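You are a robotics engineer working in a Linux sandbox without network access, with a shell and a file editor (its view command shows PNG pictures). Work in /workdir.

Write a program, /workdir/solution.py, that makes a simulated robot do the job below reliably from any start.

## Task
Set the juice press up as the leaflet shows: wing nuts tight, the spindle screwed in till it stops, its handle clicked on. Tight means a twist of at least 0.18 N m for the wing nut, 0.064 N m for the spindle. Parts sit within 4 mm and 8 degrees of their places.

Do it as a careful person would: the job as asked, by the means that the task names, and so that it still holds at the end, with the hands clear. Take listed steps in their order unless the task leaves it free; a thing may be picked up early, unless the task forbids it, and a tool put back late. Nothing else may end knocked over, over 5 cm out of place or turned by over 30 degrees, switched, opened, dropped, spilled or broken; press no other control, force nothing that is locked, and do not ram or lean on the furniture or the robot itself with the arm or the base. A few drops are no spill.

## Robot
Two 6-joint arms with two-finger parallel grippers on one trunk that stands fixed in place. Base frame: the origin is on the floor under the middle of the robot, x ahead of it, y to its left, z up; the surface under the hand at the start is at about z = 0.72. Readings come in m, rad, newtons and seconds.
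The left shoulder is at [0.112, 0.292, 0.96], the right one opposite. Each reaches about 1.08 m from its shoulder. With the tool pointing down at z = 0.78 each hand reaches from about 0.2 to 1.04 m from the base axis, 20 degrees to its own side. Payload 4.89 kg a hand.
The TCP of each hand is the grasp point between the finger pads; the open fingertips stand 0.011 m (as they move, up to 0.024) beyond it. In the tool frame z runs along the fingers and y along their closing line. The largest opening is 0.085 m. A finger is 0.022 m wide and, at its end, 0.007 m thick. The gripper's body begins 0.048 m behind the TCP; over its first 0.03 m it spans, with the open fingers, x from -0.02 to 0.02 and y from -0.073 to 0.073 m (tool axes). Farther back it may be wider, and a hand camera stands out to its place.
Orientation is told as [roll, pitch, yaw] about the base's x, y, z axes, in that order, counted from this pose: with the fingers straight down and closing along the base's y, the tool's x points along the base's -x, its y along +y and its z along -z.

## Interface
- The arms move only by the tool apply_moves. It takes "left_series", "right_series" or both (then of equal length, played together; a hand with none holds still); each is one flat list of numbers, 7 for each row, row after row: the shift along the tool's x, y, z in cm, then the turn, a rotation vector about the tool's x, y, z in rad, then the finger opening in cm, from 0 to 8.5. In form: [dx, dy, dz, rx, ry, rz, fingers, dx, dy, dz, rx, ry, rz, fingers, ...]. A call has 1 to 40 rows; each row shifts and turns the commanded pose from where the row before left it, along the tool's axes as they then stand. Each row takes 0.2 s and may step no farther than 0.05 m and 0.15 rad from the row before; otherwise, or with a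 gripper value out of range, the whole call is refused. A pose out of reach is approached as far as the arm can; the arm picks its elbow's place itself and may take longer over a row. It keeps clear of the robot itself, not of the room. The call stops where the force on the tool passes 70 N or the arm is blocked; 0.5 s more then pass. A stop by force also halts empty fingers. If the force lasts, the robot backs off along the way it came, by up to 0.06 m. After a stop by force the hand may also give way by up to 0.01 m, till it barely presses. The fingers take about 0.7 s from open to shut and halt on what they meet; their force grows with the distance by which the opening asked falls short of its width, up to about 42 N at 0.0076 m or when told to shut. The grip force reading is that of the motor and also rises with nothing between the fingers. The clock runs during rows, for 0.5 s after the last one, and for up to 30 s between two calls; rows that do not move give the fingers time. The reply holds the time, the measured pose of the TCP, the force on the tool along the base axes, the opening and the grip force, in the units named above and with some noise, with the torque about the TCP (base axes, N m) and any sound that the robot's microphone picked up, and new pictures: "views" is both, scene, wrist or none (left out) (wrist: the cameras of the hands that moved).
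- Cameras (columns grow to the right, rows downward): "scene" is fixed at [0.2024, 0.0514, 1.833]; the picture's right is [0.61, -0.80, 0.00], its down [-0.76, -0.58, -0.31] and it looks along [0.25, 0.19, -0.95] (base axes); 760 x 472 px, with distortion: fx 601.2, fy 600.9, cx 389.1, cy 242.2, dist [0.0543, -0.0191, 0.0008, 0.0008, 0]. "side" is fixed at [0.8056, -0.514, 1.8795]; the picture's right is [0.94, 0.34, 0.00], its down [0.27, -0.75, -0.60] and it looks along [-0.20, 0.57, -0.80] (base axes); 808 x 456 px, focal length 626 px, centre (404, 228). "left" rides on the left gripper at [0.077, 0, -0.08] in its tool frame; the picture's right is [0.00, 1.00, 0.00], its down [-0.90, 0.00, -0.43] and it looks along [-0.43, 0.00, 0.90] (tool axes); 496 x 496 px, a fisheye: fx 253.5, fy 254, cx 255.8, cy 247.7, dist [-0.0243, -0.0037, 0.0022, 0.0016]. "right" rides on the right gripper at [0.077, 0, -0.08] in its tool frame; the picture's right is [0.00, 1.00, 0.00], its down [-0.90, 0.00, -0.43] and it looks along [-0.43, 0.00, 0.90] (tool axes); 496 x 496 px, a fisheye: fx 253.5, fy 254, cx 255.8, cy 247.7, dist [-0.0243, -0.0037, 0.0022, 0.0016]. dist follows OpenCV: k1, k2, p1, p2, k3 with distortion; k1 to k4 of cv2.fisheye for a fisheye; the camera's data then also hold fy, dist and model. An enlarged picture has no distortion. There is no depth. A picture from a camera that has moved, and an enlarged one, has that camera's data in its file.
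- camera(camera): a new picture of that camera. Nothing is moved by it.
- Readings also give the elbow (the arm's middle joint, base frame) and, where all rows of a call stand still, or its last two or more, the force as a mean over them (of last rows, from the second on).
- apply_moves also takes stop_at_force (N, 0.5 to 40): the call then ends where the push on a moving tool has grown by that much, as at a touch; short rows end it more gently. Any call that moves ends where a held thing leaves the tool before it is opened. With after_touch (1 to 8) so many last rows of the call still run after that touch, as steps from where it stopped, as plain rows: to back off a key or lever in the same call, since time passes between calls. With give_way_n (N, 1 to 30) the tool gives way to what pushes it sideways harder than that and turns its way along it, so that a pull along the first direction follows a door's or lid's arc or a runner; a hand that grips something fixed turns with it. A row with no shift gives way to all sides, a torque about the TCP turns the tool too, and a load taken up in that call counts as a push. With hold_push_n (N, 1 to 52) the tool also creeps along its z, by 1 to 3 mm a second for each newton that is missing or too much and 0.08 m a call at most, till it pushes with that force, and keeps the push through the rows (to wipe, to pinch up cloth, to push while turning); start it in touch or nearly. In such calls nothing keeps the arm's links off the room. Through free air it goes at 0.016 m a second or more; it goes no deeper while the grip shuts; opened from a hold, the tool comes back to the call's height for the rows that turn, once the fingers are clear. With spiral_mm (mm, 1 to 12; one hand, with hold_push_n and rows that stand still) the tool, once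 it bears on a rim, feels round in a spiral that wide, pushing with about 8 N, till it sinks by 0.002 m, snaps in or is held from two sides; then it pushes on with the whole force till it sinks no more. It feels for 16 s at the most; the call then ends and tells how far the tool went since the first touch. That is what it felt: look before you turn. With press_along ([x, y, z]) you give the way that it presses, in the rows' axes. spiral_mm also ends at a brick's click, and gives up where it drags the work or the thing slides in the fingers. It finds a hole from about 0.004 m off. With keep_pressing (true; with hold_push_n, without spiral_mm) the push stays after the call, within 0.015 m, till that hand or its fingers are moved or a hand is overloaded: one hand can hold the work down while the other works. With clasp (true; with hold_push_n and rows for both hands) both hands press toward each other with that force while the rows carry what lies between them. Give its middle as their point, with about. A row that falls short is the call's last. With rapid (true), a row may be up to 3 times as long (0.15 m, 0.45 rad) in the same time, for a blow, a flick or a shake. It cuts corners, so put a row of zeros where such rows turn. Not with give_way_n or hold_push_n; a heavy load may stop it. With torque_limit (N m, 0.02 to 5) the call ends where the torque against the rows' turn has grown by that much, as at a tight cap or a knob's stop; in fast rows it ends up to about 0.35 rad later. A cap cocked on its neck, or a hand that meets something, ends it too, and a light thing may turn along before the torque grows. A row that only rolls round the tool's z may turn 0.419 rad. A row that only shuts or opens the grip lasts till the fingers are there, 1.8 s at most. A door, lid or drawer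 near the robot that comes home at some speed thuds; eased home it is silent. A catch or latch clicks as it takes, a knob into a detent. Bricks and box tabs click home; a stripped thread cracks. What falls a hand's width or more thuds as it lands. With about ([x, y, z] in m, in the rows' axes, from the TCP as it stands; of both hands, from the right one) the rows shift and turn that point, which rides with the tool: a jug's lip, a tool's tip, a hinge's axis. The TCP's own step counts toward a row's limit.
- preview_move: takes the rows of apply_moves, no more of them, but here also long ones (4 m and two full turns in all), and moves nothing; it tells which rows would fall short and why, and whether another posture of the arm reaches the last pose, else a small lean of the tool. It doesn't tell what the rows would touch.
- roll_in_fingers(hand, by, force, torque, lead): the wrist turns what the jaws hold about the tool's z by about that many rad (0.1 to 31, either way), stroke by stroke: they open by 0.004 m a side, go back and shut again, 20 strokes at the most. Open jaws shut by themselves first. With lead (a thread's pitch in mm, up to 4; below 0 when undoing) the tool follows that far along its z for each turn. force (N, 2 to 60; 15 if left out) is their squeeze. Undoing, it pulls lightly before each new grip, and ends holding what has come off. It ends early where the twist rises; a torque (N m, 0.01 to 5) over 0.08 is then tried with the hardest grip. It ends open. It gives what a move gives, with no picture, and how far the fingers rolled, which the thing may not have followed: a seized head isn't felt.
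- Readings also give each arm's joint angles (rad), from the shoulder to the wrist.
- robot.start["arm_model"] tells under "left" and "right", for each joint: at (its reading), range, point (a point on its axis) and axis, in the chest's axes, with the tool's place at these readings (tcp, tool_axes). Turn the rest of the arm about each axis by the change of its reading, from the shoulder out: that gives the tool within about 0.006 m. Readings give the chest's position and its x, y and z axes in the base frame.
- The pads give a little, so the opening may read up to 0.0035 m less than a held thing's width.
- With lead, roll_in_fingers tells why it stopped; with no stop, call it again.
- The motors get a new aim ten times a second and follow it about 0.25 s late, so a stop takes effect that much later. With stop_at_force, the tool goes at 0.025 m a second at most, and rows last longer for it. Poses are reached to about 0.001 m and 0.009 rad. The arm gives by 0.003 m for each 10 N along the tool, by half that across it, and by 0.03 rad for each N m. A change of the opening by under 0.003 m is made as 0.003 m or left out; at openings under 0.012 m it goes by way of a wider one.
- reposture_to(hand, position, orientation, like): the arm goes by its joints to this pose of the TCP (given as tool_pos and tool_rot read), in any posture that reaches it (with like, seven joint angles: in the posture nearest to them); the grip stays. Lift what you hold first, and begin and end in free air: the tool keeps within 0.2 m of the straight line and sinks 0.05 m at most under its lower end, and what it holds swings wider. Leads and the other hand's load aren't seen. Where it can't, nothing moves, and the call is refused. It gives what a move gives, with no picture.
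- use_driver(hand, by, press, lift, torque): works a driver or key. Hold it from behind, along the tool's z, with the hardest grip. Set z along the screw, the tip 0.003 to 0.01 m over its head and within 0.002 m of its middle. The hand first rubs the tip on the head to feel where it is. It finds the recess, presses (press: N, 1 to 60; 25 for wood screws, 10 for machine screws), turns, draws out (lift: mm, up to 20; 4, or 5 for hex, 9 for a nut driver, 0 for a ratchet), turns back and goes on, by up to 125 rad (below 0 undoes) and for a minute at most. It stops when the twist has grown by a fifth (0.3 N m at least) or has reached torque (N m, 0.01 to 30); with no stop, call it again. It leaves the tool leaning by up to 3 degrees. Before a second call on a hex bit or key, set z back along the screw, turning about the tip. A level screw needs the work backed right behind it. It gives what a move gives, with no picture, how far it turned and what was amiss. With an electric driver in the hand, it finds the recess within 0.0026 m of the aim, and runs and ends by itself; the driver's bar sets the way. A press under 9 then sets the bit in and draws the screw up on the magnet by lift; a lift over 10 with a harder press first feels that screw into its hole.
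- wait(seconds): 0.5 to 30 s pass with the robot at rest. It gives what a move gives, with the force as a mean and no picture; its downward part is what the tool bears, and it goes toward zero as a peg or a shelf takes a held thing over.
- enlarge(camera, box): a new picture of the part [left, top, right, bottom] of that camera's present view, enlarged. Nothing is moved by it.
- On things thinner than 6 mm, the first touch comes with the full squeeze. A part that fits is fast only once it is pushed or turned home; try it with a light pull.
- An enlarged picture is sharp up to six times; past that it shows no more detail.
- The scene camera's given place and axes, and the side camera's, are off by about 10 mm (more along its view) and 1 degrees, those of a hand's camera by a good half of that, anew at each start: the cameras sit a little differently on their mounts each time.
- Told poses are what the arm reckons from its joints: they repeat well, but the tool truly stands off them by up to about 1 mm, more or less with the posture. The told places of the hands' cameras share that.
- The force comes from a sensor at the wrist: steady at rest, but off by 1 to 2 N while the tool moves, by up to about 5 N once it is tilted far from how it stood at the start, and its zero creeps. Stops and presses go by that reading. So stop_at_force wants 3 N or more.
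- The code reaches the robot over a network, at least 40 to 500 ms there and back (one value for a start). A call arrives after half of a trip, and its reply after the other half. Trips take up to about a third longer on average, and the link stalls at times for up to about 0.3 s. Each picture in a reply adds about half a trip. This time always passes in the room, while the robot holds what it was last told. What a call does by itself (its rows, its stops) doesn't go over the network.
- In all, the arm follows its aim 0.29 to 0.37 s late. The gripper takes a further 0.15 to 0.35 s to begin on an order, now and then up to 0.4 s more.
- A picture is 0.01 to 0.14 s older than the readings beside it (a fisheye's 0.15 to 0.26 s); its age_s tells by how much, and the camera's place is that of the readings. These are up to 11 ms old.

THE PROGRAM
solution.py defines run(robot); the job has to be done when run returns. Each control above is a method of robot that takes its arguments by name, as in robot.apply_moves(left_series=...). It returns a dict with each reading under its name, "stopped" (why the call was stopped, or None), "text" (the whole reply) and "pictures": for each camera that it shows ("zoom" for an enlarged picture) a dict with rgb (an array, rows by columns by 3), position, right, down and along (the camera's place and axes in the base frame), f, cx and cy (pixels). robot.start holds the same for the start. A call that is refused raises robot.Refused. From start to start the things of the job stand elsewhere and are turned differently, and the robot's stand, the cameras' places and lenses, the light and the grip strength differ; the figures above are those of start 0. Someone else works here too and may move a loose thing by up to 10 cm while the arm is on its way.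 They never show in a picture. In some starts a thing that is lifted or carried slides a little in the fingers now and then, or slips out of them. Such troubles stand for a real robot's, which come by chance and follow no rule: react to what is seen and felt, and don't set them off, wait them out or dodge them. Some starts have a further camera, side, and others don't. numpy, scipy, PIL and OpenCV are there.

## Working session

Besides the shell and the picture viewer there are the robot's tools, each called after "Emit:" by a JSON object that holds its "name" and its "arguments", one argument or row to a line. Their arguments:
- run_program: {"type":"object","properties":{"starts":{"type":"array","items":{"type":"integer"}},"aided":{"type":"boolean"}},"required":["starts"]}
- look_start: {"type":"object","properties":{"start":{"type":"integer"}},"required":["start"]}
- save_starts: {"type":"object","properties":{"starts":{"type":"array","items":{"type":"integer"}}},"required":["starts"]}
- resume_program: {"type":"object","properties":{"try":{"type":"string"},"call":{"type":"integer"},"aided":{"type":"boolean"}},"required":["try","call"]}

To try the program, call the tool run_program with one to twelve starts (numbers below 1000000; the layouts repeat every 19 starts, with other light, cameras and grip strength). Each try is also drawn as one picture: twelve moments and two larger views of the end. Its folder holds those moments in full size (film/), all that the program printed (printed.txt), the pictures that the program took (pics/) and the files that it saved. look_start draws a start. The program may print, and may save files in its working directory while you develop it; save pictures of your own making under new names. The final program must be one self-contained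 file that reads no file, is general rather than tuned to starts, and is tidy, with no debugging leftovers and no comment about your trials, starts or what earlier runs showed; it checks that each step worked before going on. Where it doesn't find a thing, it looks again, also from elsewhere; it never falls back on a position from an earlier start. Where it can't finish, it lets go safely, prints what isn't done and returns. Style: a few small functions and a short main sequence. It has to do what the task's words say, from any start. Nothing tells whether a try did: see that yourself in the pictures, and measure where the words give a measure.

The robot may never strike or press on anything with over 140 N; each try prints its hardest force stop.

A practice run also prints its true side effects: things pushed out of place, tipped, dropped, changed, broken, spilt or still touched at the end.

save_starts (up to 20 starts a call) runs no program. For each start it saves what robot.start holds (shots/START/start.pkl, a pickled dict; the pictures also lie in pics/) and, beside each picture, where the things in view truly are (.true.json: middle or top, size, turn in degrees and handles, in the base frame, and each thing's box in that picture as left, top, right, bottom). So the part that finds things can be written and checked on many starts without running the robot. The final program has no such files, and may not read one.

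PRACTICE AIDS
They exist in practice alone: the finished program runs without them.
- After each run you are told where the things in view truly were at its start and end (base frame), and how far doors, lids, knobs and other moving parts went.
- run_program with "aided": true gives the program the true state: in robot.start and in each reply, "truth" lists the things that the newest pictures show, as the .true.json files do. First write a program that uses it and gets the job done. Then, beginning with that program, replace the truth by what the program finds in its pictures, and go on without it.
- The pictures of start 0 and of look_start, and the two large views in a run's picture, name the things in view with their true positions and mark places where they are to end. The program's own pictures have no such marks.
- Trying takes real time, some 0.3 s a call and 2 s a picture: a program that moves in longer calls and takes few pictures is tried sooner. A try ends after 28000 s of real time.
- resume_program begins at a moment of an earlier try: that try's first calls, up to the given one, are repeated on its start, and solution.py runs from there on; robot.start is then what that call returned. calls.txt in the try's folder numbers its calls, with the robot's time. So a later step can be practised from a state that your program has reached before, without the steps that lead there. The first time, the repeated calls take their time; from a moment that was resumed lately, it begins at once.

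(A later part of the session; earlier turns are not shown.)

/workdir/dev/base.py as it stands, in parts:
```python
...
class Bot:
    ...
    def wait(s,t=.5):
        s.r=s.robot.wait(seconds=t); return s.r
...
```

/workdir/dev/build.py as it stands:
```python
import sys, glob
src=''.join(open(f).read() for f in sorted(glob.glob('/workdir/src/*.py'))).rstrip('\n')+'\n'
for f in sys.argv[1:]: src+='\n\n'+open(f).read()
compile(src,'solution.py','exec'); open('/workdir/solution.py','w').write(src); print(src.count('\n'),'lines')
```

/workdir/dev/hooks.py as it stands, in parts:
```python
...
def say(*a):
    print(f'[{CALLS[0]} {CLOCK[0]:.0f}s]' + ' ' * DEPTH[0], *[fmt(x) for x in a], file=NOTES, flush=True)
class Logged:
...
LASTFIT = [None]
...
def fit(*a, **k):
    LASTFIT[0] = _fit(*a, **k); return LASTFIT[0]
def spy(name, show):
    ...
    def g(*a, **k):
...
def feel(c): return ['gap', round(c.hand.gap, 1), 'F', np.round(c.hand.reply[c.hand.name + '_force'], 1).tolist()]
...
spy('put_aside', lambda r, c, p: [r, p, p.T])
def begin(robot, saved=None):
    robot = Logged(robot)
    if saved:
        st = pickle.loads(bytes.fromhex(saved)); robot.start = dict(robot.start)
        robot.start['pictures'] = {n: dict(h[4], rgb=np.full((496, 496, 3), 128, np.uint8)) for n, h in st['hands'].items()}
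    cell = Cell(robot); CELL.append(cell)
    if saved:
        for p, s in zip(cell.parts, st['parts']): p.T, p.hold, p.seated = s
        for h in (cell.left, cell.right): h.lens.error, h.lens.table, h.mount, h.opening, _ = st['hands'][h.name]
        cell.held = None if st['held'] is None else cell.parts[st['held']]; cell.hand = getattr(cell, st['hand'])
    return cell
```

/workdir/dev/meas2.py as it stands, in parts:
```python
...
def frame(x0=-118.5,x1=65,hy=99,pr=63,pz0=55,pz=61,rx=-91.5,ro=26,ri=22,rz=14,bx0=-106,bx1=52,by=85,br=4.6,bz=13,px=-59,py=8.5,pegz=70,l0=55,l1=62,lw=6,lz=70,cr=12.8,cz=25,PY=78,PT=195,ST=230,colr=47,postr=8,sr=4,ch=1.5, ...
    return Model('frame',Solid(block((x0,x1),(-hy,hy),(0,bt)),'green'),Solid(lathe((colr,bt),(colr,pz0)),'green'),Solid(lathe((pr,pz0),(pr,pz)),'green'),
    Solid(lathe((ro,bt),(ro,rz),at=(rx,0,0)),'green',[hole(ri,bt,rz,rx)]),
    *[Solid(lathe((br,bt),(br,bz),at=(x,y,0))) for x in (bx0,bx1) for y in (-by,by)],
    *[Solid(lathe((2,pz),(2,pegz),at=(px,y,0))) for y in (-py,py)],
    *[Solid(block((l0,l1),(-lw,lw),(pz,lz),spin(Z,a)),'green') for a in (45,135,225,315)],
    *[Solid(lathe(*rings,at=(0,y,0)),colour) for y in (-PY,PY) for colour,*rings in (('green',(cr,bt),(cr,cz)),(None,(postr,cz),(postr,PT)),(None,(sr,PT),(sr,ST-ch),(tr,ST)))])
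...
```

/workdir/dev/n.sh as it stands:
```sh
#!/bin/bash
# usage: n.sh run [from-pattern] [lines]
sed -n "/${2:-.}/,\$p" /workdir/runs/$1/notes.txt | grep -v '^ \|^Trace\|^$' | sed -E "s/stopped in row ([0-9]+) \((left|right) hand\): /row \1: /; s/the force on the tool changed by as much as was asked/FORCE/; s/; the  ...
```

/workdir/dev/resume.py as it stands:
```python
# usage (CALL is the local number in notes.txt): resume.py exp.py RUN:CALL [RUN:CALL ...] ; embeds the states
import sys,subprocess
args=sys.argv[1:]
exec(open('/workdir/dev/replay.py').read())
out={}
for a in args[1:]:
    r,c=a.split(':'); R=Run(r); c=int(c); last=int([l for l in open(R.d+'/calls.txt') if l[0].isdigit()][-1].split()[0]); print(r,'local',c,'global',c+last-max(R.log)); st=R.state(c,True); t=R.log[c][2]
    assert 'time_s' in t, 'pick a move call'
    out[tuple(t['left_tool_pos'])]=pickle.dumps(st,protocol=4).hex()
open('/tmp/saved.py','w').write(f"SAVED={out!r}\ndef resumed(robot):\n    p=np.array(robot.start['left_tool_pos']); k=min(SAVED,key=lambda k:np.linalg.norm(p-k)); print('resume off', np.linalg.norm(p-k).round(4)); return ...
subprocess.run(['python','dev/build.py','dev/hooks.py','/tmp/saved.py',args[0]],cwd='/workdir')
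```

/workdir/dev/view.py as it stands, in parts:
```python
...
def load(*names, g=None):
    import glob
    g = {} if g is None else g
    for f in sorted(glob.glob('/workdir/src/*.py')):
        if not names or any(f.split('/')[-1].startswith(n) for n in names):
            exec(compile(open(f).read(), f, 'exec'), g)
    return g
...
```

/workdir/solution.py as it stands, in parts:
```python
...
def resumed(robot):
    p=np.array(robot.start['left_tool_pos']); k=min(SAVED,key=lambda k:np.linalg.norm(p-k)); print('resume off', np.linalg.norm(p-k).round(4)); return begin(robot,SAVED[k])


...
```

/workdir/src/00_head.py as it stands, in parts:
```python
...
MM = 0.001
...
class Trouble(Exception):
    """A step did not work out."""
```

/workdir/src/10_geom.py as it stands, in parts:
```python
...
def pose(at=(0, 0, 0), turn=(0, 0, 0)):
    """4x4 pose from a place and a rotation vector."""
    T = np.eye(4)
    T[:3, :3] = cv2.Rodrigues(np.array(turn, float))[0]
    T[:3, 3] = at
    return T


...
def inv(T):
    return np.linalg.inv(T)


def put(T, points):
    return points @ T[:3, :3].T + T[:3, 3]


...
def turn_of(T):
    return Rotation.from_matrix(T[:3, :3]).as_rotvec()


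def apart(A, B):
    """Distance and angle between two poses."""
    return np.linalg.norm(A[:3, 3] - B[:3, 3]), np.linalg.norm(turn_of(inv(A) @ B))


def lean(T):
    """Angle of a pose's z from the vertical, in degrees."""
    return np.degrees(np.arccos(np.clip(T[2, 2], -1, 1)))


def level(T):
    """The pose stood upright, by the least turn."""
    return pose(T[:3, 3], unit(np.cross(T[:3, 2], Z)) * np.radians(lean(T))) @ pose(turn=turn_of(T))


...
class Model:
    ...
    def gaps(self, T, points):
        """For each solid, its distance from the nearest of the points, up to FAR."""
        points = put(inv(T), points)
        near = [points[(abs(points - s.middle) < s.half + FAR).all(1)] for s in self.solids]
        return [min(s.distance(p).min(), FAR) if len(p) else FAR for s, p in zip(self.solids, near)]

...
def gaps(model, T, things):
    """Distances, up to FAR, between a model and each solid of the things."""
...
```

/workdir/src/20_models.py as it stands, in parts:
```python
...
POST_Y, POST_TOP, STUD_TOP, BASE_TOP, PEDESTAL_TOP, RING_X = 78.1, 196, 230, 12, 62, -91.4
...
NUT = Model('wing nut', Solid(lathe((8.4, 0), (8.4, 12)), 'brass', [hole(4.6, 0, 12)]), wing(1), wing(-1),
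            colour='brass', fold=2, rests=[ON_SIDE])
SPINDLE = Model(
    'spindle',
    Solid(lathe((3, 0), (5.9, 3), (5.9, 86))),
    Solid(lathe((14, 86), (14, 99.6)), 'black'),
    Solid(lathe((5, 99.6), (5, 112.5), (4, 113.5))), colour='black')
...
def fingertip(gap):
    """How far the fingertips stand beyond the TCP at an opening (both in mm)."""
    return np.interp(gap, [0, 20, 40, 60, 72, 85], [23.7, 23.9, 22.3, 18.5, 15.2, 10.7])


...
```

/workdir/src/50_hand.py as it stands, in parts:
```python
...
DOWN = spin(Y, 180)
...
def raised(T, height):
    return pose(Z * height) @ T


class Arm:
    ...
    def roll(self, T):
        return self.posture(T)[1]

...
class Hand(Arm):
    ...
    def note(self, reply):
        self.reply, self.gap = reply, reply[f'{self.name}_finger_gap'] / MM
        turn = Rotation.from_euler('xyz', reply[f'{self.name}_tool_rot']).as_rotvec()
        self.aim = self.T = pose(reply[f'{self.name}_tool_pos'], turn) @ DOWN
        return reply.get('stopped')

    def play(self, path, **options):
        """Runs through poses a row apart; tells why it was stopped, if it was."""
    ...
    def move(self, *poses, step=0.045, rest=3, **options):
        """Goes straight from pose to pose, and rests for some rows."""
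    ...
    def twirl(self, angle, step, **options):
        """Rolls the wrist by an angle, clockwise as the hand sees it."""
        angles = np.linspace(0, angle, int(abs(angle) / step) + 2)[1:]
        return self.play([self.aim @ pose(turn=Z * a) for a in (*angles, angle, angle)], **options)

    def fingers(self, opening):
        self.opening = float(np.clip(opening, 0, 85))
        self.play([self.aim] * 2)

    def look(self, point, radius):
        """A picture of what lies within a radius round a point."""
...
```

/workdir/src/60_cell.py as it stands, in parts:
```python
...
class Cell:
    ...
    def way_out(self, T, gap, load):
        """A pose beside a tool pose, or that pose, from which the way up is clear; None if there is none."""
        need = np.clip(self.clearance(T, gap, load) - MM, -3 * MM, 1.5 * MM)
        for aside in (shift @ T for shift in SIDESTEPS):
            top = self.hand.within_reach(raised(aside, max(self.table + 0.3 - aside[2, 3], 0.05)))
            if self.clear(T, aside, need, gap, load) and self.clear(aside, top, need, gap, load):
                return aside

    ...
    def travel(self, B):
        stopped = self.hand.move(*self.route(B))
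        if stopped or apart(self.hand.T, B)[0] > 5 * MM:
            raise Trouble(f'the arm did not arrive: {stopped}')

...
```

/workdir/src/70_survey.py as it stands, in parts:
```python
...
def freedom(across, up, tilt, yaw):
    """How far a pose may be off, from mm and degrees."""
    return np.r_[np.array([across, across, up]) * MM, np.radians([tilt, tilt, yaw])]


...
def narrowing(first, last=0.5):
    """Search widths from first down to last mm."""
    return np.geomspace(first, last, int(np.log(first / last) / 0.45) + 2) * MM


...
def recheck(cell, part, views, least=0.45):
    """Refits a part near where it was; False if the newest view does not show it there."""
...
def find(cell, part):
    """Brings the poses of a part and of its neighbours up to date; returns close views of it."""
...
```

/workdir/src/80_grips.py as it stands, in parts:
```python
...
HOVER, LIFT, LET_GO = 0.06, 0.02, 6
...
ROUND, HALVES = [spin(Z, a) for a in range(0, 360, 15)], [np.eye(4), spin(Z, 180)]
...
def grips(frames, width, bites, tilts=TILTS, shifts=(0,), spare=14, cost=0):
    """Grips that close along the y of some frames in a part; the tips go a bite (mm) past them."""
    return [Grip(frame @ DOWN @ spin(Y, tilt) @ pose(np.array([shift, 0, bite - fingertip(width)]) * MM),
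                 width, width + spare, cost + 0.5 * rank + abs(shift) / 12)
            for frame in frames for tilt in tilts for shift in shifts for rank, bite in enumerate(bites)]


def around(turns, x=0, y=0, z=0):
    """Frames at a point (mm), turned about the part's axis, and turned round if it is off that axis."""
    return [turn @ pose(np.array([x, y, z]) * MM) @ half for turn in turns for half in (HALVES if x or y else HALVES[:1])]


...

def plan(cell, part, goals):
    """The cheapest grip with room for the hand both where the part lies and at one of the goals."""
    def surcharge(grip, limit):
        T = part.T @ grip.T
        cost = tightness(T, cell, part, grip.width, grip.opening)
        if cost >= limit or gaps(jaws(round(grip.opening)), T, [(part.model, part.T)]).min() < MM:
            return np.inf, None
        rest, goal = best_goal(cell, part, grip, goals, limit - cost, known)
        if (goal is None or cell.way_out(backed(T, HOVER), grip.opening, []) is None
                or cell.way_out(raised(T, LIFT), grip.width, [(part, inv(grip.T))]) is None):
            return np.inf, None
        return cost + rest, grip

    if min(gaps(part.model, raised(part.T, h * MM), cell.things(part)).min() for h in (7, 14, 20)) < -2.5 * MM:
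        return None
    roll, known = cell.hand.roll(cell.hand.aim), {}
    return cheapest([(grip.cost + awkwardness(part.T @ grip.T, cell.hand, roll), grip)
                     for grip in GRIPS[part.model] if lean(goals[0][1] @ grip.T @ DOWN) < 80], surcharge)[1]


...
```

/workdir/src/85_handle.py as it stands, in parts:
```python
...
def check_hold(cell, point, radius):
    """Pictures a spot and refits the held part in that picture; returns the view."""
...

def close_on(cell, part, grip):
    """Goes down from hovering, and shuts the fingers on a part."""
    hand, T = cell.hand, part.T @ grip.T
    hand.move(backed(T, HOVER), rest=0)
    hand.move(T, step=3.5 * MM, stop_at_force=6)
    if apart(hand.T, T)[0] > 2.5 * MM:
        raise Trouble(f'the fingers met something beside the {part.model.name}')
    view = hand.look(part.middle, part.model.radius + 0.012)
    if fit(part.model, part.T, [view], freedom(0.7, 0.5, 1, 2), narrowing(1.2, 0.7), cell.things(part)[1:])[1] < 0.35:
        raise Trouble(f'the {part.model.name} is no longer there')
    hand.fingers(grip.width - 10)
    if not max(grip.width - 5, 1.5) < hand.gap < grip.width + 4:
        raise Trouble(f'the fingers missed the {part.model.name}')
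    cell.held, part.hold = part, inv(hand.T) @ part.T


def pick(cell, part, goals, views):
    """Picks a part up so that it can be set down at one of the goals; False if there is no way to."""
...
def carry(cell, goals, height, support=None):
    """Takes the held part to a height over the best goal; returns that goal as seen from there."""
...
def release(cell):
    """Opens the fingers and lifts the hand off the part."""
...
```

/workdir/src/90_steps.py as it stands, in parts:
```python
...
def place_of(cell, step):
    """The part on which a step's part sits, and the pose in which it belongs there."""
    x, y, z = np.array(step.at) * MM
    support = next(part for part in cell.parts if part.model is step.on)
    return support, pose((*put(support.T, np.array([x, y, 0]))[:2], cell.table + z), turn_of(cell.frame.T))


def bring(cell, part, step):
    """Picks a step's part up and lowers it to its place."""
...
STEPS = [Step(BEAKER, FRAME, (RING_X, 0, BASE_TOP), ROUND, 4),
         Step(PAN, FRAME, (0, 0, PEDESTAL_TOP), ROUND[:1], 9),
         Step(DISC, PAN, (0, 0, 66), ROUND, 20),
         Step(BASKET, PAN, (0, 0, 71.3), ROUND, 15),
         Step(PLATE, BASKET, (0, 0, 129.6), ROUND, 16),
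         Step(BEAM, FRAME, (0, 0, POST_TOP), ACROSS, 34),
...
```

```bash
cd /workdir && W=230 dev/n.sh 012_start0 | grep -v "None \[\]"
```

```text
[2 477s] seen True <-0.1,77.7,222.3 l0.3 y105>
[4 482s] shut <0.1,77.5,252.6 l179.9 y-165> gap 38.1 F [0.4,-0.6,-0.1] [-0.1,0.02,0.01]
[5 488s] turned 3.05 <-0.2,77.3,252.0 l179.8 y20> gap 38.1 F [-0.6,-0.7,4.2] [0.03,0.11,0.04]
[6 490s] guess <-0.1,77.7,221.7 l0.0 y-70>
[7 490s] seen True <0.1,77.8,221.6 l0.4 y-69>
[10 498s] shut <0.1,77.3,250.1 l179.8 y-159> gap 38.1 F [1.5,0.2,-0.9] [-0.03,0.22,0.01]
[11 502s] turned 3.14 <0.1,77.3,249.4 l179.8 y21> gap 38.1 F [-0.3,-0.8,4.8] [0.08,0.12,0.04]
[15 511s] shut <0.5,77.7,250.1 l179.5 y-159> gap 38.1 F [2.0,-3.3,0.0] [-0.04,0.09,0.0]
[16 516s] turned 3.13 <-0.1,77.4,249.2 l179.8 y21> gap 38.1 F [-1.1,-4.4,3.8] [-0.01,0.08,0.04]
[20 525s] shut <0.8,77.8,248.2 l179.8 y-158> gap 38.1 F [0.6,-0.3,-0.7] [0.03,0.08,0.0]
[21 530s] turned 3.15 <-0.4,77.5,247.5 l179.8 y22> gap 38.1 F [-3.0,-2.0,4.8] [0.1,0.11,0.04]
[22 532s] guess <0.1,77.8,219.3 l0.0 y111>
[23 532s] seen True <-0.5,77.7,219.0 l0.8 y110>
[26 540s] shut <-0.9,77.1,247.7 l179.9 y-160> gap 38.1 F [1.7,-2.9,-0.2] [0.02,0.12,-0.01]
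[27 545s] turned 3.14 <0.9,77.9,247.0 l179.6 y20> gap 38.1 F [6.8,-0.7,3.3] [0.11,0.02,0.04]
[31 554s] shut <-0.8,77.3,246.2 l179.9 y-160> gap 37.6 F [0.6,-0.5,-0.5] [0.01,0.07,0.01]
[32 558s] turned 3.14 <0.9,77.6,245.8 l179.8 y20> gap 37.6 F [6.0,-0.1,5.2] [0.19,-0.02,0.03]
[36 568s] shut <-0.4,77.5,244.9 l179.9 y-160> gap 37.6 F [1.5,-3.2,0.2] [0.06,0.06,0.0]
[37 572s] turned 3.14 <0.6,77.7,244.1 l179.8 y20> gap 37.6 F [2.9,0.1,4.2] [0.09,0.1,0.03]
[38 574s] guess <-0.5,77.7,217.1 l0.0 y-70>
[39 574s] seen True <-0.6,78.0,216.9 l1.4 y-71>
[42 582s] shut <-0.4,77.4,245.7 l179.9 y-160> gap 38.1 F [1.2,-2.1,-0.4] [0.0,0.07,-0.02]
[43 587s] turned 3.14 <0.5,77.8,245.0 l180.0 y20> gap 38.1 F [3.9,-2.8,5.8] [0.22,0.03,0.03]
[47 597s] shut <-0.7,77.3,243.7 l179.8 y-161> gap 37.6 F [0.0,-4.8,-0.5] [0.0,0.03,0.01]
[48 602s] turned 3.13 <1.0,77.9,243.0 l179.8 y20> gap 37.6 F [4.8,-2.1,3.4] [0.03,0.07,0.04]
[52 611s] shut <-0.3,77.4,243.3 l179.8 y-160> gap 37.6 F [1.2,-3.2,-0.4] [0.02,0.01,-0.01]
[53 615s] turned 3.14 <0.6,77.7,242.7 l180.0 y20> gap 37.6 F [2.1,-3.1,3.4] [-0.03,0.11,0.04]
[54 618s] guess <-0.6,78.0,214.9 l0.0 y110>
[55 618s] seen True <-0.3,77.8,215.6 l0.6 y112>
[58 625s] shut <-0.1,77.4,243.8 l179.8 y-158> gap 37.6 F [1.2,-2.4,-0.4] [-0.14,-0.02,0.0]
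[59 630s] turned 3.14 <0.3,77.6,243.2 l179.7 y22> gap 37.6 F [1.6,-3.5,4.5] [0.02,0.06,0.04]
[63 640s] shut <0.1,77.6,243.3 l179.8 y-158> gap 37.6 F [0.6,0.1,-1.2] [-0.02,0.09,0.01]
[64 644s] turned 3.14 <0.3,77.6,242.6 l179.8 y22> gap 37.6 F [0.0,0.2,2.3] [-0.07,0.09,0.07]
[68 653s] shut <-0.8,77.2,242.7 l179.7 y-158> gap 38.1 F [0.1,0.2,0.1] [0.01,0.01,0.01]
[69 654s]   ! {hold_push_n: 4,torque_limit: 0.12} row 3: the torque grew by the amount asked[] F [0.3,0.1,0.7] M [0.01,0.11,-0.09]
[69 654s] turned 0.19 <-0.7,77.4,242.7 l179.8 y-169> gap 38.1 F [0.3,0.1,0.7] [0.01,0.11,-0.09]
[70 656s]  more 0.197 <-0.7,77.4,242.6 l179.7 y-169> gap 38.1 F [0.7,-0.3,0.1] [0.05,0.11,0.1]
[71 657s]  more 0.226 <-0.8,77.4,242.6 l179.7 y-171> gap 38.1 F [0.4,0.0,0.1] [0.01,0.07,0.11]
[72 659s]  more 0.251 <-0.8,77.5,242.6 l179.8 y-172> gap 38.1 F [0.8,-0.1,-0.3] [0.01,0.12,0.14]
[73 660s]  more 0.284 <-0.8,77.5,242.6 l179.7 y-174> gap 38.1 F [0.4,-0.1,-0.3] [0.02,0.05,0.13]
[74 662s]  more 0.312 <-0.8,77.5,242.6 l179.7 y-176> gap 38.1 F [0.7,-0.2,-0.4] [0.04,0.11,0.14]
[75 664s]  more 0.345 <-0.8,77.5,242.6 l179.7 y-178> gap 38.1 F [1.0,-0.2,-0.9] [0.04,0.14,0.15]
[76 665s]  more 0.373 <-0.8,77.6,242.6 l179.7 y-179> gap 38.1 F [1.0,0.1,-0.8] [-0.04,0.15,0.23]
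[77 667s]  more 0.407 <-0.8,77.6,242.6 l179.8 y179> gap 38.1 F [-0.1,-0.8,-0.3] [0.33,0.0,0.08]
[78 668s]  more 0.43 <-0.8,77.6,242.5 l179.7 y177> gap 38.1 F [0.4,-1.4,-0.8] [0.0,-0.02,0.19]
[79 670s]  more 0.461 <-0.9,77.6,242.5 l179.6 y176> gap 37.6 F [0.1,0.7,-0.3] [0.13,0.1,0.24]
[80 672s]  more 0.486 <-0.9,77.6,242.4 l179.5 y174> gap 37.6 F [-0.2,0.5,-0.1] [-0.3,0.06,0.27]
[81 673s]  more 0.521 <-0.8,77.7,242.3 l179.8 y172> gap 38.1 F [0.4,0.1,-0.3] [0.06,0.04,0.24]
[82 675s]  more 0.55 <-0.8,77.7,242.2 l179.8 y171> gap 38.1 F [-0.1,0.5,-0.4] [0.12,0.04,0.28]
[83 676s]  more 0.579 <-0.8,77.7,242.2 l179.7 y169> gap 38.1 F [0.6,-1.3,0.0] [-0.02,0.07,0.24]
[84 678s] open [0.0,0.07,0.01]
[86 680s] seen True <0.2,77.9,214.6 l1.0 y82>
```

```bash
cd /workdir && export OMP_NUM_THREADS=1 OPENBLAS_NUM_THREADS=1 && cat > dev/exp7.py <<'EOF'
def tq(cell): return np.round(cell.hand.reply['left_ft_torque'], 3).tolist()
def run(robot):
    cell = resumed(robot)
    try:
        hand = cell.hand; hand.opening = 28; A = hand.T
        for i in range(4):
            hand.note(hand.robot.wait(seconds=1)); say('wait', *feel(cell), tq(cell), [k for k in hand.reply if 'mean' in k])
        for i in range(24):
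            hand.play([hand.aim @ pose(turn=Z * 0.1)] * 3)
            say(' more', round(hand.roll(hand.T) - hand.roll(A), 3), hand.T, *feel(cell), tq(cell))
            if abs(tq(cell)[2]) > 1.5 or hand.roll(hand.T) > 2.8: break
        hand.fingers(48)
        hand.move(raised(hand.aim, 0.04))
        cv2.imwrite('end.png', hand.look(cell.parts[10].middle, 0.03).rgb[..., ::-1])
    except Exception:
        say(traceback.format_exc()); print('failed')
EOF
python dev/resume.py dev/exp7.py 012_start0:83
```

```text
1405 lines
012_start0 local 83 global 278
```

Emit:
{"name": "resume_program", "arguments": {
  "try": "012_start0",
  "call": 278
}}

```text
start 0: the program ran to its end; ended at 727 s after 31 calls; force stops 0; side effects: none; picture: runs/013_start0/film.png
truly, at the start (base frame, m): juice beaker middle [0.422, 0.456, 0.741], turned -54.0 degrees; juice pan middle [0.624, 0.44, 0.732], turned 19.0 degrees; drain disc middle [0.379, 0.183, 0.725], turned -52.0 degrees; press basket middle [0.324, 0.316, 0.757], turned 106.0 degrees; pressing plate middle [0.552, 0.585, 0.736], turned -8.0 degrees; cross beam middle [0.69, 0.022, 0.751], turned -90.0 degrees; washer middle [0.445, 0.082, 0.738], turned -90.0 degrees; washer middle [0.445, 0.017, 0.738], turned -90.0 degrees; wing nut middle [0.68, 0.162, 0.728], turned 125.0 degrees; wing nut middle [0.563, -0.079, 0.736], turned 1.0 degrees; spindle middle [0.535, -0.043, 0.784], turned -90.0 degrees; press handle middle [0.678, 0.264, 0.729], turned 69.0 degrees; mill seal middle [0.61, -0.14, 0.76], turned -13.0 degrees; cone sieve middle [0.52, -0.164, 0.76], turned 89.0 degrees; parts board middle [0.568, 0.022, 0.74], turned -90.0 degrees; brass collar middle [0.595, -0.195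, 0.76], turned -124.0 degrees
truly, at the end (base frame, m): juice beaker middle [0.483, 0.262, 0.753], turned -129.0 degrees; juice pan middle [0.562, 0.262, 0.794], turned -89.0 degrees; press basket middle [0.575, 0.262, 0.828], turned 92.0 degrees; pressing plate middle [0.574, 0.263, 0.865], turned -67.0 degrees; cross beam middle [0.576, 0.262, 0.928], turned 90.0 degrees; washer middle [0.574, 0.184, 0.932], turned -180.0 degrees; washer middle [0.574, 0.341, 0.932], turned 14.0 degrees; wing nut middle [0.575, 0.34, 0.944], turned 80.0 degrees; wing nut middle [0.563, -0.079, 0.736], turned 1.0 degrees; spindle middle [0.535, -0.043, 0.784], turned -90.0 degrees; press handle middle [0.678, 0.264, 0.729], turned 69.0 degrees; leaflet middle [0.834, 0.252, 0.853], turned -90.0 degrees; parts board middle [0.568, 0.022, 0.74], turned -90.0 degrees
resume off 0.0003
```

```bash
cd /workdir && W=230 dev/n.sh 013_start0 | grep -v "None\[\]"
```

```text
[1 678s]   ! wait {seconds: 1} None [] F [-0.4,0.5,-0.9] M [-0.24,0.09,0.16]
[1 678s] wait gap 38.1 F [-0.4,0.5,-0.9] [-0.24,0.09,0.16] [left_mean force,right_mean force]
[2 680s]   ! wait {seconds: 1} None [] F [0.4,0.0,-0.3] M [0.26,0.0,-0.05]
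[2 680s] wait gap 38.1 F [0.4,0.0,-0.3] [0.26,0.0,-0.05] [left_mean force,right_mean force]
[3 682s]   ! wait {seconds: 1} None [] F [-0.1,-0.5,-0.5] M [0.36,-0.03,-0.04]
[3 682s] wait gap 38.1 F [-0.1,-0.5,-0.5] [0.36,-0.03,-0.04] [left_mean force,right_mean force]
[4 684s]   ! wait {seconds: 1} None [] F [-0.4,-0.9,-0.8] M [0.25,-0.04,-0.06]
[4 684s] wait gap 38.1 F [-0.4,-0.9,-0.8] [0.25,-0.04,-0.06] [left_mean force,right_mean force]
[5 686s]  more 0.103 <-0.9,77.6,241.8 l179.7 y163> gap 38.1 F [-1.5,2.4,-0.3] [0.19,0.07,0.21]
[6 687s]  more 0.199 <-0.7,77.6,241.9 l179.6 y157> gap 37.6 F [1.1,0.2,-0.9] [-0.02,0.1,0.22]
[7 689s]  more 0.301 <-0.8,77.8,241.9 l179.7 y152> gap 36.8 F [-0.5,0.4,-0.4] [0.04,-0.07,0.06]
[8 690s]  more 0.41 <-0.5,77.8,241.8 l179.7 y146> gap 36.0 F [2.0,3.1,-0.4] [-0.13,-0.02,-0.07]
[9 693s]  more 0.517 <-0.6,77.9,241.9 l179.8 y139> gap 34.4 F [1.1,5.1,-0.4] [-0.05,0.03,-0.16]
[10 695s]   ! {} row 3: the held thing left the tool[] F [0.3,0.0,-0.7] M [-0.01,0.05,0.01]
[10 695s]  more 0.608 <-0.8,77.0,242.5 l179.8 y134> gap 27.5 F [0.3,0.0,-0.7] [-0.01,0.05,0.01]
[11 696s]  more 0.708 <-0.7,77.1,242.6 l179.8 y128> gap 27.5 F [-0.1,0.0,-0.8] [0.0,-0.01,0.0]
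[12 698s]  more 0.808 <-0.7,77.1,242.5 l179.7 y123> gap 27.5 F [0.4,0.4,-0.5] [-0.05,0.07,0.02]
[13 699s]  more 0.906 <-0.7,77.1,242.5 l179.7 y117> gap 27.5 F [0.5,0.0,-0.8] [-0.01,0.08,0.02]
[14 701s]  more 1.007 <-0.7,77.1,242.5 l179.7 y111> gap 27.5 F [0.3,-0.1,-0.2] [0.01,0.06,0.02]
[15 702s]  more 1.104 <-0.7,77.1,242.5 l179.7 y106> gap 27.5 F [0.9,-0.3,-0.4] [0.03,0.15,0.01]
[16 704s]  more 1.209 <-0.7,77.1,242.5 l179.8 y100> gap 27.5 F [-0.5,-0.5,-0.6] [0.08,-0.06,0.01]
[17 706s]  more 1.308 <-0.7,77.1,242.5 l179.8 y94> gap 27.5 F [-0.3,0.3,-0.2] [-0.05,-0.03,0.02]
[18 707s]  more 1.407 <-0.8,77.1,242.5 l179.8 y88> gap 27.5 F [0.0,0.4,-0.8] [-0.05,0.02,0.03]
[19 709s]  more 1.511 <-0.8,77.1,242.5 l179.8 y82> gap 27.5 F [-0.5,0.5,-0.5] [-0.07,-0.07,0.01]
[20 710s]  more 1.608 <-0.8,77.1,242.5 l179.8 y77> gap 27.5 F [0.4,0.4,-0.9] [-0.05,0.07,0.02]
[21 712s]  more 1.709 <-0.8,77.1,242.5 l179.8 y71> gap 27.5 F [0.0,-0.1,-0.4] [0.01,0.01,0.02]
[22 714s]  more 1.804 <-0.8,77.1,242.5 l179.8 y66> gap 27.5 F [0.3,-0.1,-0.2] [-0.01,0.06,0.01]
[23 715s]  more 1.903 <-0.7,77.2,242.4 l179.8 y60> gap 27.5 F [0.1,0.5,-0.7] [-0.06,-0.03,0.01]
[24 717s]  more 2.008 <0.0,77.8,242.4 l179.9 y54> gap 28.5 F [3.0,2.5,-0.6] [-0.07,0.0,0.13]
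[25 718s]  more 2.101 <-0.1,77.8,242.4 l179.8 y49> gap 28.5 F [4.0,1.6,-0.5] [0.04,0.1,0.16]
[26 720s]  more 2.206 <0.0,77.8,242.4 l179.9 y43> gap 28.8 F [2.8,2.2,-0.4] [-0.01,-0.07,0.23]
[27 722s]  more 2.298 <0.0,77.7,242.4 l179.8 y37> gap 28.8 F [3.5,1.7,-0.9] [0.02,0.04,0.28]
[28 723s]  more 2.394 <0.1,77.8,242.4 l179.9 y32> gap 29.6 F [2.4,1.9,-0.9] [-0.07,-0.08,0.39]
```

```bash
cd /workdir && export OMP_NUM_THREADS=1 OPENBLAS_NUM_THREADS=1 && cat > dev/exp7.py <<'EOF'
def tq(cell): return np.round(cell.hand.reply['left_ft_torque'], 3).tolist()
def run(robot):
    cell = resumed(robot)
    try:
        hand = cell.hand; part = cell.parts[10]
        hand.fingers(48)
        part.T = pose((*put(cell.frame.T, np.array([0, 77.7 * MM, 0]))[:2], cell.table + 0.2146), Z * np.radians(82))
        G = pose((0, 0, 13 * MM)) @ DOWN @ pose((0, 0, -fingertip(4) * MM))
        T = min((T for T in (part.T @ h @ G for h in HALVES) if hand.roll(T) > -2.9), key=hand.roll)
        hand.move(T)
        hand.fingers(0); A = hand.T
        say('shut', hand.T, hand.roll(A), *feel(cell), tq(cell), hand.reply['left_finger_force'])
        cv2.imwrite('shut.png', hand.look(part.middle, 0.03).rgb[..., ::-1])
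        for i in range(30):
            hand.play([hand.aim @ pose(turn=Z * 0.05)] * 3)
            say(' more', round(hand.roll(hand.T) - hand.roll(A), 3), hand.T, *feel(cell), tq(cell), [l for l in hand.reply['text'].splitlines() if not l.startswith(('left', 'right', 'chest', 'time'))])
            if abs(tq(cell)[2]) > 1.5 or hand.roll(hand.T) > 2.8 or hand.gap > 10: break
        hand.fingers(48)
        hand.move(raised(hand.aim, 0.04))
        cv2.imwrite('end.png', hand.look(cell.parts[10].middle, 0.03).rgb[..., ::-1])
    except Exception:
        say(traceback.format_exc()); print('failed')
EOF
python dev/resume.py dev/exp7.py 012_start0:83
```

```text
1411 lines
012_start0 local 83 global 278
```

Emit:
{"name": "resume_program", "arguments": {
  "try": "012_start0",
  "call": 278
}}

```text
start 0: the program ran to its end; ended at 715 s after 24 calls; force stops 0; side effects: none; picture: runs/014_start0/film.png
truly, at the start (base frame, m): juice beaker middle [0.422, 0.456, 0.741], turned -54.0 degrees; juice pan middle [0.624, 0.44, 0.732], turned 19.0 degrees; drain disc middle [0.379, 0.183, 0.725], turned -52.0 degrees; press basket middle [0.324, 0.316, 0.757], turned 106.0 degrees; pressing plate middle [0.552, 0.585, 0.736], turned -8.0 degrees; cross beam middle [0.69, 0.022, 0.751], turned -90.0 degrees; washer middle [0.445, 0.082, 0.738], turned -90.0 degrees; washer middle [0.445, 0.017, 0.738], turned -90.0 degrees; wing nut middle [0.68, 0.162, 0.728], turned 125.0 degrees; wing nut middle [0.563, -0.079, 0.736], turned 1.0 degrees; spindle middle [0.535, -0.043, 0.784], turned -90.0 degrees; press handle middle [0.678, 0.264, 0.729], turned 69.0 degrees; mill seal middle [0.61, -0.14, 0.76], turned -13.0 degrees; cone sieve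 middle [0.52, -0.164, 0.76], turned 89.0 degrees; parts board middle [0.568, 0.022, 0.74], turned -90.0 degrees; brass collar middle [0.595, -0.195, 0.76], turned -124.0 degrees
truly, at the end (base frame, m): juice beaker middle [0.483, 0.262, 0.753], turned -129.0 degrees; juice pan middle [0.562, 0.262, 0.794], turned -89.0 degrees; press basket middle [0.575, 0.262, 0.828], turned 92.0 degrees; pressing plate middle [0.574, 0.263, 0.865], turned -67.0 degrees; cross beam middle [0.576, 0.262, 0.928], turned 90.0 degrees; washer middle [0.574, 0.184, 0.932], turned -180.0 degrees; washer middle [0.574, 0.341, 0.932], turned 14.0 degrees; wing nut middle [0.575, 0.34, 0.944], turned 51.0 degrees; wing nut middle [0.563, -0.079, 0.736], turned 1.0 degrees; spindle middle [0.535, -0.043, 0.784], turned -90.0 degrees; press handle middle [0.678, 0.264, 0.729], turned 69.0 degrees; leaflet middle [0.834, 0.252, 0.853], turned -90.0 degrees; parts board middle [0.568, 0.022, 0.74], turned -90.0 degrees
resume off 0.0003
```

```bash
cd /workdir && W=230 dev/n.sh 014_start0 | grep -v "None \[\]"
```

```text
[3 684s] shut <0.2,77.7,252.5 l179.8 y-99> -1.314 gap 4.0 F [-0.8,0.1,1.1] [-0.01,-0.01,0.07] 38.0
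[5 686s]  more 0.039 <0.1,77.7,252.5 l179.8 y-101> gap 4.0 F [-0.1,-0.4,-0.7] [0.02,-0.02,0.36] []
[6 688s]  more 0.089 <0.1,77.7,252.5 l179.8 y-104> gap 4.5 F [0.6,-0.7,-0.8] [0.02,0.05,0.38] []
[7 690s]  more 0.137 <0.1,77.7,252.6 l179.8 y-106> gap 4.5 F [0.2,-0.2,-1.3] [-0.3,0.07,0.45] []
[8 691s]  more 0.186 <0.1,77.7,252.6 l179.8 y-109> gap 4.5 F [0.8,0.4,-1.4] [-0.26,0.11,0.57] []
[9 693s]  more 0.233 <0.2,77.8,252.6 l179.7 y-112> gap 4.5 F [-0.2,-1.1,-0.4] [0.03,0.02,0.55] []
[10 694s]  more 0.276 <0.2,77.8,252.6 l179.7 y-114> gap 4.5 F [1.0,0.8,-0.8] [-0.16,0.09,0.72] []
[11 696s]  more 0.33 <0.2,77.8,252.6 l179.7 y-117> gap 4.5 F [-0.5,-0.1,-0.3] [-0.29,0.07,0.73] []
[12 697s]  more 0.379 <0.1,77.8,252.6 l179.6 y-120> gap 4.8 F [-0.2,-0.9,0.2] [-0.21,0.1,0.8] []
[13 699s]  more 0.425 <0.2,77.7,252.6 l179.7 y-123> gap 5.6 F [1.2,0.6,-0.7] [-0.04,0.0,0.87] []
[14 700s]  more 0.47 <0.1,77.7,252.6 l179.7 y-125> gap 6.1 F [1.1,0.4,-0.1] [-0.21,0.06,0.9] []
[15 702s]  more 0.525 <0.1,77.7,252.6 l179.5 y-129> gap 6.4 F [1.2,0.1,-0.8] [-0.2,0.09,0.93] []
[16 704s]  more 0.569 <0.1,77.6,252.7 l179.5 y-131> gap 6.7 F [0.6,-0.7,-0.8] [-0.26,0.19,0.93] []
[17 705s]  more 0.621 <0.0,77.5,252.6 l179.7 y-134> gap 7.7 F [0.9,-0.8,-0.6] [0.2,-0.05,0.97] []
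[18 707s]  more 0.67 <0.1,77.5,252.7 l179.8 y-137> gap 8.3 F [1.7,0.7,-0.1] [-0.25,0.15,1.0] []
[19 708s]  more 0.718 <0.1,77.6,252.7 l179.8 y-140> gap 9.1 F [-1.2,-1.3,1.1] [-0.03,0.09,0.93] []
[20 710s]  more 0.769 <0.2,77.7,252.7 l179.8 y-143> gap 9.6 F [-2.4,-1.3,3.7] [-0.06,0.0,0.99] []
[21 711s]  more 0.818 <0.2,77.7,252.7 l179.7 y-145> gap 10.4 F [1.9,0.3,-1.0] [-0.29,0.26,1.06] []
```

```bash
cd /workdir && export OMP_NUM_THREADS=1 OPENBLAS_NUM_THREADS=1
python - <<'EOF'
s=open('src/85_handle.py').read()
s=s.replace("""        close_on(cell, part, grip)
        if cell.hand.move(raised(cell.hand.aim, LIFT), step=4 * MM, stop_at_force=20):""","""        close_on(cell, part, grip)
        if cell.hand.move(raised(cell.hand.aim, lift_for(cell, part)), step=4 * MM, stop_at_force=20):""")
open('src/85_handle.py','w').write(s)
s=open('src/80_grips.py').read()
s=s.replace("""def plan(cell, part, goals):""","""def lift_for(cell, part):
    \"\"\"How far a part has to rise to come off a post or out of a socket.\"\"\"
    things = cell.things(part)
    return next((h for h in LIFT * np.arange(1, 3, 0.5) if gaps(part.model, raised(part.T, h), things).min() > 4 * MM), LIFT)


def plan(cell, part, goals):""")
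s=s.replace("cell.way_out(raised(T, LIFT), grip.width","cell.way_out(raised(T, lift), grip.width")
s=s.replace("roll, known = cell.hand.roll(cell.hand.aim), {}","roll, lift, known = cell.hand.roll(cell.hand.aim), lift_for(cell, part), {}")
open('src/80_grips.py','w').write(s)
EOF
cat > src/87_fasten.py <<'EOF'
# ---------------------------------------------------------------- seating, screwing and clicking on

ROLL_END = 2.88
Thread = collections.namedtuple('Thread', 'grips twist')
THREADS = {NUT: Thread(grips(around(HALVES, z=17), 4, (4,), (0,), spare=44), 0.36),
           SPINDLE: Thread(grips(around(ROUND, z=93), 28, (7,), (0,), spare=12), 0.15)}


def upright_at(place, T):
    """A place, turned about the vertical as a pose is."""
    return pose(place[:3, 3], turn_of(level(T)))


def regrip(cell, part, grips):
    """Rolls the open hand back as far as it goes, and shuts it on a part that stands on its thread."""
    hand = cell.hand
    grip = min((g for g in grips if hand.roll(part.T @ g.T) > -ROLL_END), key=lambda g: hand.roll(part.T @ g.T))
    T, hand.opening = part.T @ grip.T, grip.opening
    if apart(hand.aim, T)[0] > 8 * MM or lean(hand.aim @ DOWN) > 3:
        cell.travel(raised(T, 0.03))
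    else:
        hand.twirl(hand.roll(T) - hand.roll(hand.aim), 0.4)
    if hand.move(T, step=3.5 * MM, stop_at_force=6):
        raise Trouble(f'the fingers met something beside the {part.model.name}')
    zero = hand.twist
    hand.fingers(grip.width - 10)
    if not max(grip.width - 5, 1.5) < hand.gap < grip.width + 4:
        raise Trouble(f'the fingers missed the {part.model.name}')
    return zero


def tighten(hand, twist):
    """Turns on in small steps; True once the wrist has read a twist three times running."""
    readings = []
    while len(readings) < 12 and hand.roll(hand.aim) < ROLL_END:
        hand.twirl(0.025, 0.1)
        readings.append(hand.twist)
        if len(readings) >= 3 and min(readings[-3:]) >= twist:
            return True
    return False


def follow(cell, part):
    """Refits the height and the turn of a part on its thread."""
    view = cell.hand.look(part.middle, part.model.radius + 0.008)
    T, score = fit(part.model, part.T, [view], freedom(0.4, 1.5, 0.5, 8), narrowing(2.5), cell.things(part)[1:])
    if score > 0.3:
        part.T = upright_at(raised(part.T, (T - part.T)[2, 3]), T)
    return score > 0.3


def screw(cell, part, place):
    """Turns a part that stands on its thread home, stroke by stroke, and tightens it."""
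    hand, thread = cell.hand, THREADS[part.model]
    for stroke in range(60):
        zero, before = regrip(cell, part, thread.grips), hand.T
        speed = 0.4 if stroke and (part.T - place)[2, 3] > 8 * MM else 0.16
        stopped = hand.twirl(ROLL_END - hand.roll(before), speed, hold_push_n=4, torque_limit=0.6 * thread.twist)
        tight = stopped and tighten(hand, zero + thread.twist)
        part.T = raised(part.T @ pose(turn=Z * (hand.roll(before) - hand.roll(hand.T))), (hand.T - before)[2, 3])
        hand.fingers(thread.grips[0].opening)
        follow(cell, part)
        if tight:
            return
EOF
python - <<'EOF'
s=open('/workdir/src/50_hand.py').read()
s=s.replace("""        turn = Rotation.from_euler""","""        self.twist = reply[f'{self.name}_ft_torque'][2]
        turn = Rotation.from_euler""")
open('/workdir/src/50_hand.py','w').write(s)
s=open('/workdir/dev/hooks.py').read()
s=s.replace("def begin(","""spy('regrip', lambda r, c, p, g: [c.hand.T, round(c.hand.roll(c.hand.T), 2), *feel(c), 'tw', r, c.hand.twist])
spy('tighten', lambda r, h, t: [r, t, h.twist, round(h.roll(h.T), 2)])
spy('follow', lambda r, c, p: [p.T, float(LASTFIT[0][1])])
def begin(""")
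open('/workdir/dev/hooks.py','w').write(s)
EOF
cat > dev/exp8.py <<'EOF'
def snap(cell, tag, point, r):
    v = cell.hand.look(point, r); cv2.imwrite(f'{tag}.png', v.rgb[..., ::-1]); return v
def run(robot):
    cell = resumed(robot)
    try:
        hand = cell.hand; hand.opening = 48
        p = cell.parts[10]; p.T = pose((*put(cell.frame.T, np.array([0, 77.7 * MM, 0]))[:2], cell.table + 0.2146), Z * np.radians(51)); p.seated = True
        part, step = cell.parts[11], STEPS[9]
        support, place = place_of(cell, step)
        bring(cell, part, step._replace(at=(0, -POST_Y, 221.7), entry=8))
        release(cell)
        say('after', recheck(cell, part, [snap(cell, 'nut', part.middle, 0.03)], 0.3), part.T)
        part.T = upright_at(raised(place, (part.T - place)[2, 3]), part.T)
        screw(cell, part, raised(place, -0.0123)); part.seated = True
        hand.move(raised(hand.aim, 0.05))
        part, step = cell.parts[8], STEPS[10]
        support, place = place_of(cell, step)
        goals = [(0, raised(place, 0.006) @ turn) for turn in step.turns]
        assert pick(cell, part, goals, find(cell, part))
        goal = carry(cell, goals, 0.012, support)
        snap(cell, 'hover', goal[:3, 3], 0.03)
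        hand.move(goal @ inv(part.hold))
        hand.move(raised(hand.aim, -0.03), step=0.002, stop_at_force=4)
        say('down', hand.T @ part.hold, *feel(cell), hand.reply['left_ft_torque'])
        snap(cell, 'in', goal[:3, 3], 0.03)
        check_hold(cell, put(hand.T @ part.hold, SPINDLE.middle), 0.07)
        release(cell)
        say('after', recheck(cell, part, [snap(cell, 'spindle', part.middle, 0.07)], 0.3), part.T)
        hand.move(hand.aim)
    except Exception:
        say(traceback.format_exc()); print('failed')
EOF
python dev/resume.py dev/exp8.py 014_start0:23
```

```text
1494 lines
014_start0 local 23 global 301
```

Emit:
{"name": "resume_program", "arguments": {
  "try": "014_start0",
  "call": 301
}}

```text
start 0: the program ran to its end; ended at 1124 s after 189 calls; force stops 0; side effects: none; picture: runs/015_start0/film.png
truly, at the start (base frame, m): juice beaker middle [0.422, 0.456, 0.741], turned -54.0 degrees; juice pan middle [0.624, 0.44, 0.732], turned 19.0 degrees; drain disc middle [0.379, 0.183, 0.725], turned -52.0 degrees; press basket middle [0.324, 0.316, 0.757], turned 106.0 degrees; pressing plate middle [0.552, 0.585, 0.736], turned -8.0 degrees; cross beam middle [0.69, 0.022, 0.751], turned -90.0 degrees; washer middle [0.445, 0.082, 0.738], turned -90.0 degrees; washer middle [0.445, 0.017, 0.738], turned -90.0 degrees; wing nut middle [0.68, 0.162, 0.728], turned 125.0 degrees; wing nut middle [0.563, -0.079, 0.736], turned 1.0 degrees; spindle middle [0.535, -0.043, 0.784], turned -90.0 degrees; press handle middle [0.678, 0.264, 0.729], turned 69.0 degrees; mill seal middle [0.61, -0.14, 0.76], turned -13.0 degrees; cone sieve middle [0.52, -0.164, 0.76], turned 89.0 degrees; parts board middle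 [0.568, 0.022, 0.74], turned -90.0 degrees; brass collar middle [0.595, -0.195, 0.76], turned -124.0 degrees
truly, at the end (base frame, m): juice beaker middle [0.483, 0.262, 0.753], turned -129.0 degrees; juice pan middle [0.562, 0.262, 0.794], turned -89.0 degrees; press basket middle [0.575, 0.262, 0.828], turned 92.0 degrees; pressing plate middle [0.574, 0.263, 0.865], turned -67.0 degrees; cross beam middle [0.576, 0.262, 0.928], turned 90.0 degrees; washer middle [0.574, 0.184, 0.932], turned -180.0 degrees; washer middle [0.574, 0.341, 0.932], turned 14.0 degrees; wing nut middle [0.575, 0.34, 0.944], turned 51.0 degrees; wing nut middle [0.575, 0.184, 0.944], turned -135.0 degrees; spindle middle [0.576, 0.262, 0.948], turned -157.0 degrees; press handle middle [0.678, 0.264, 0.729], turned 69.0 degrees; leaflet middle [0.834, 0.252, 0.853], turned -90.0 degrees; parts board middle [0.568, 0.022, 0.74], turned -90.0 degrees
resume off 0.0002
```

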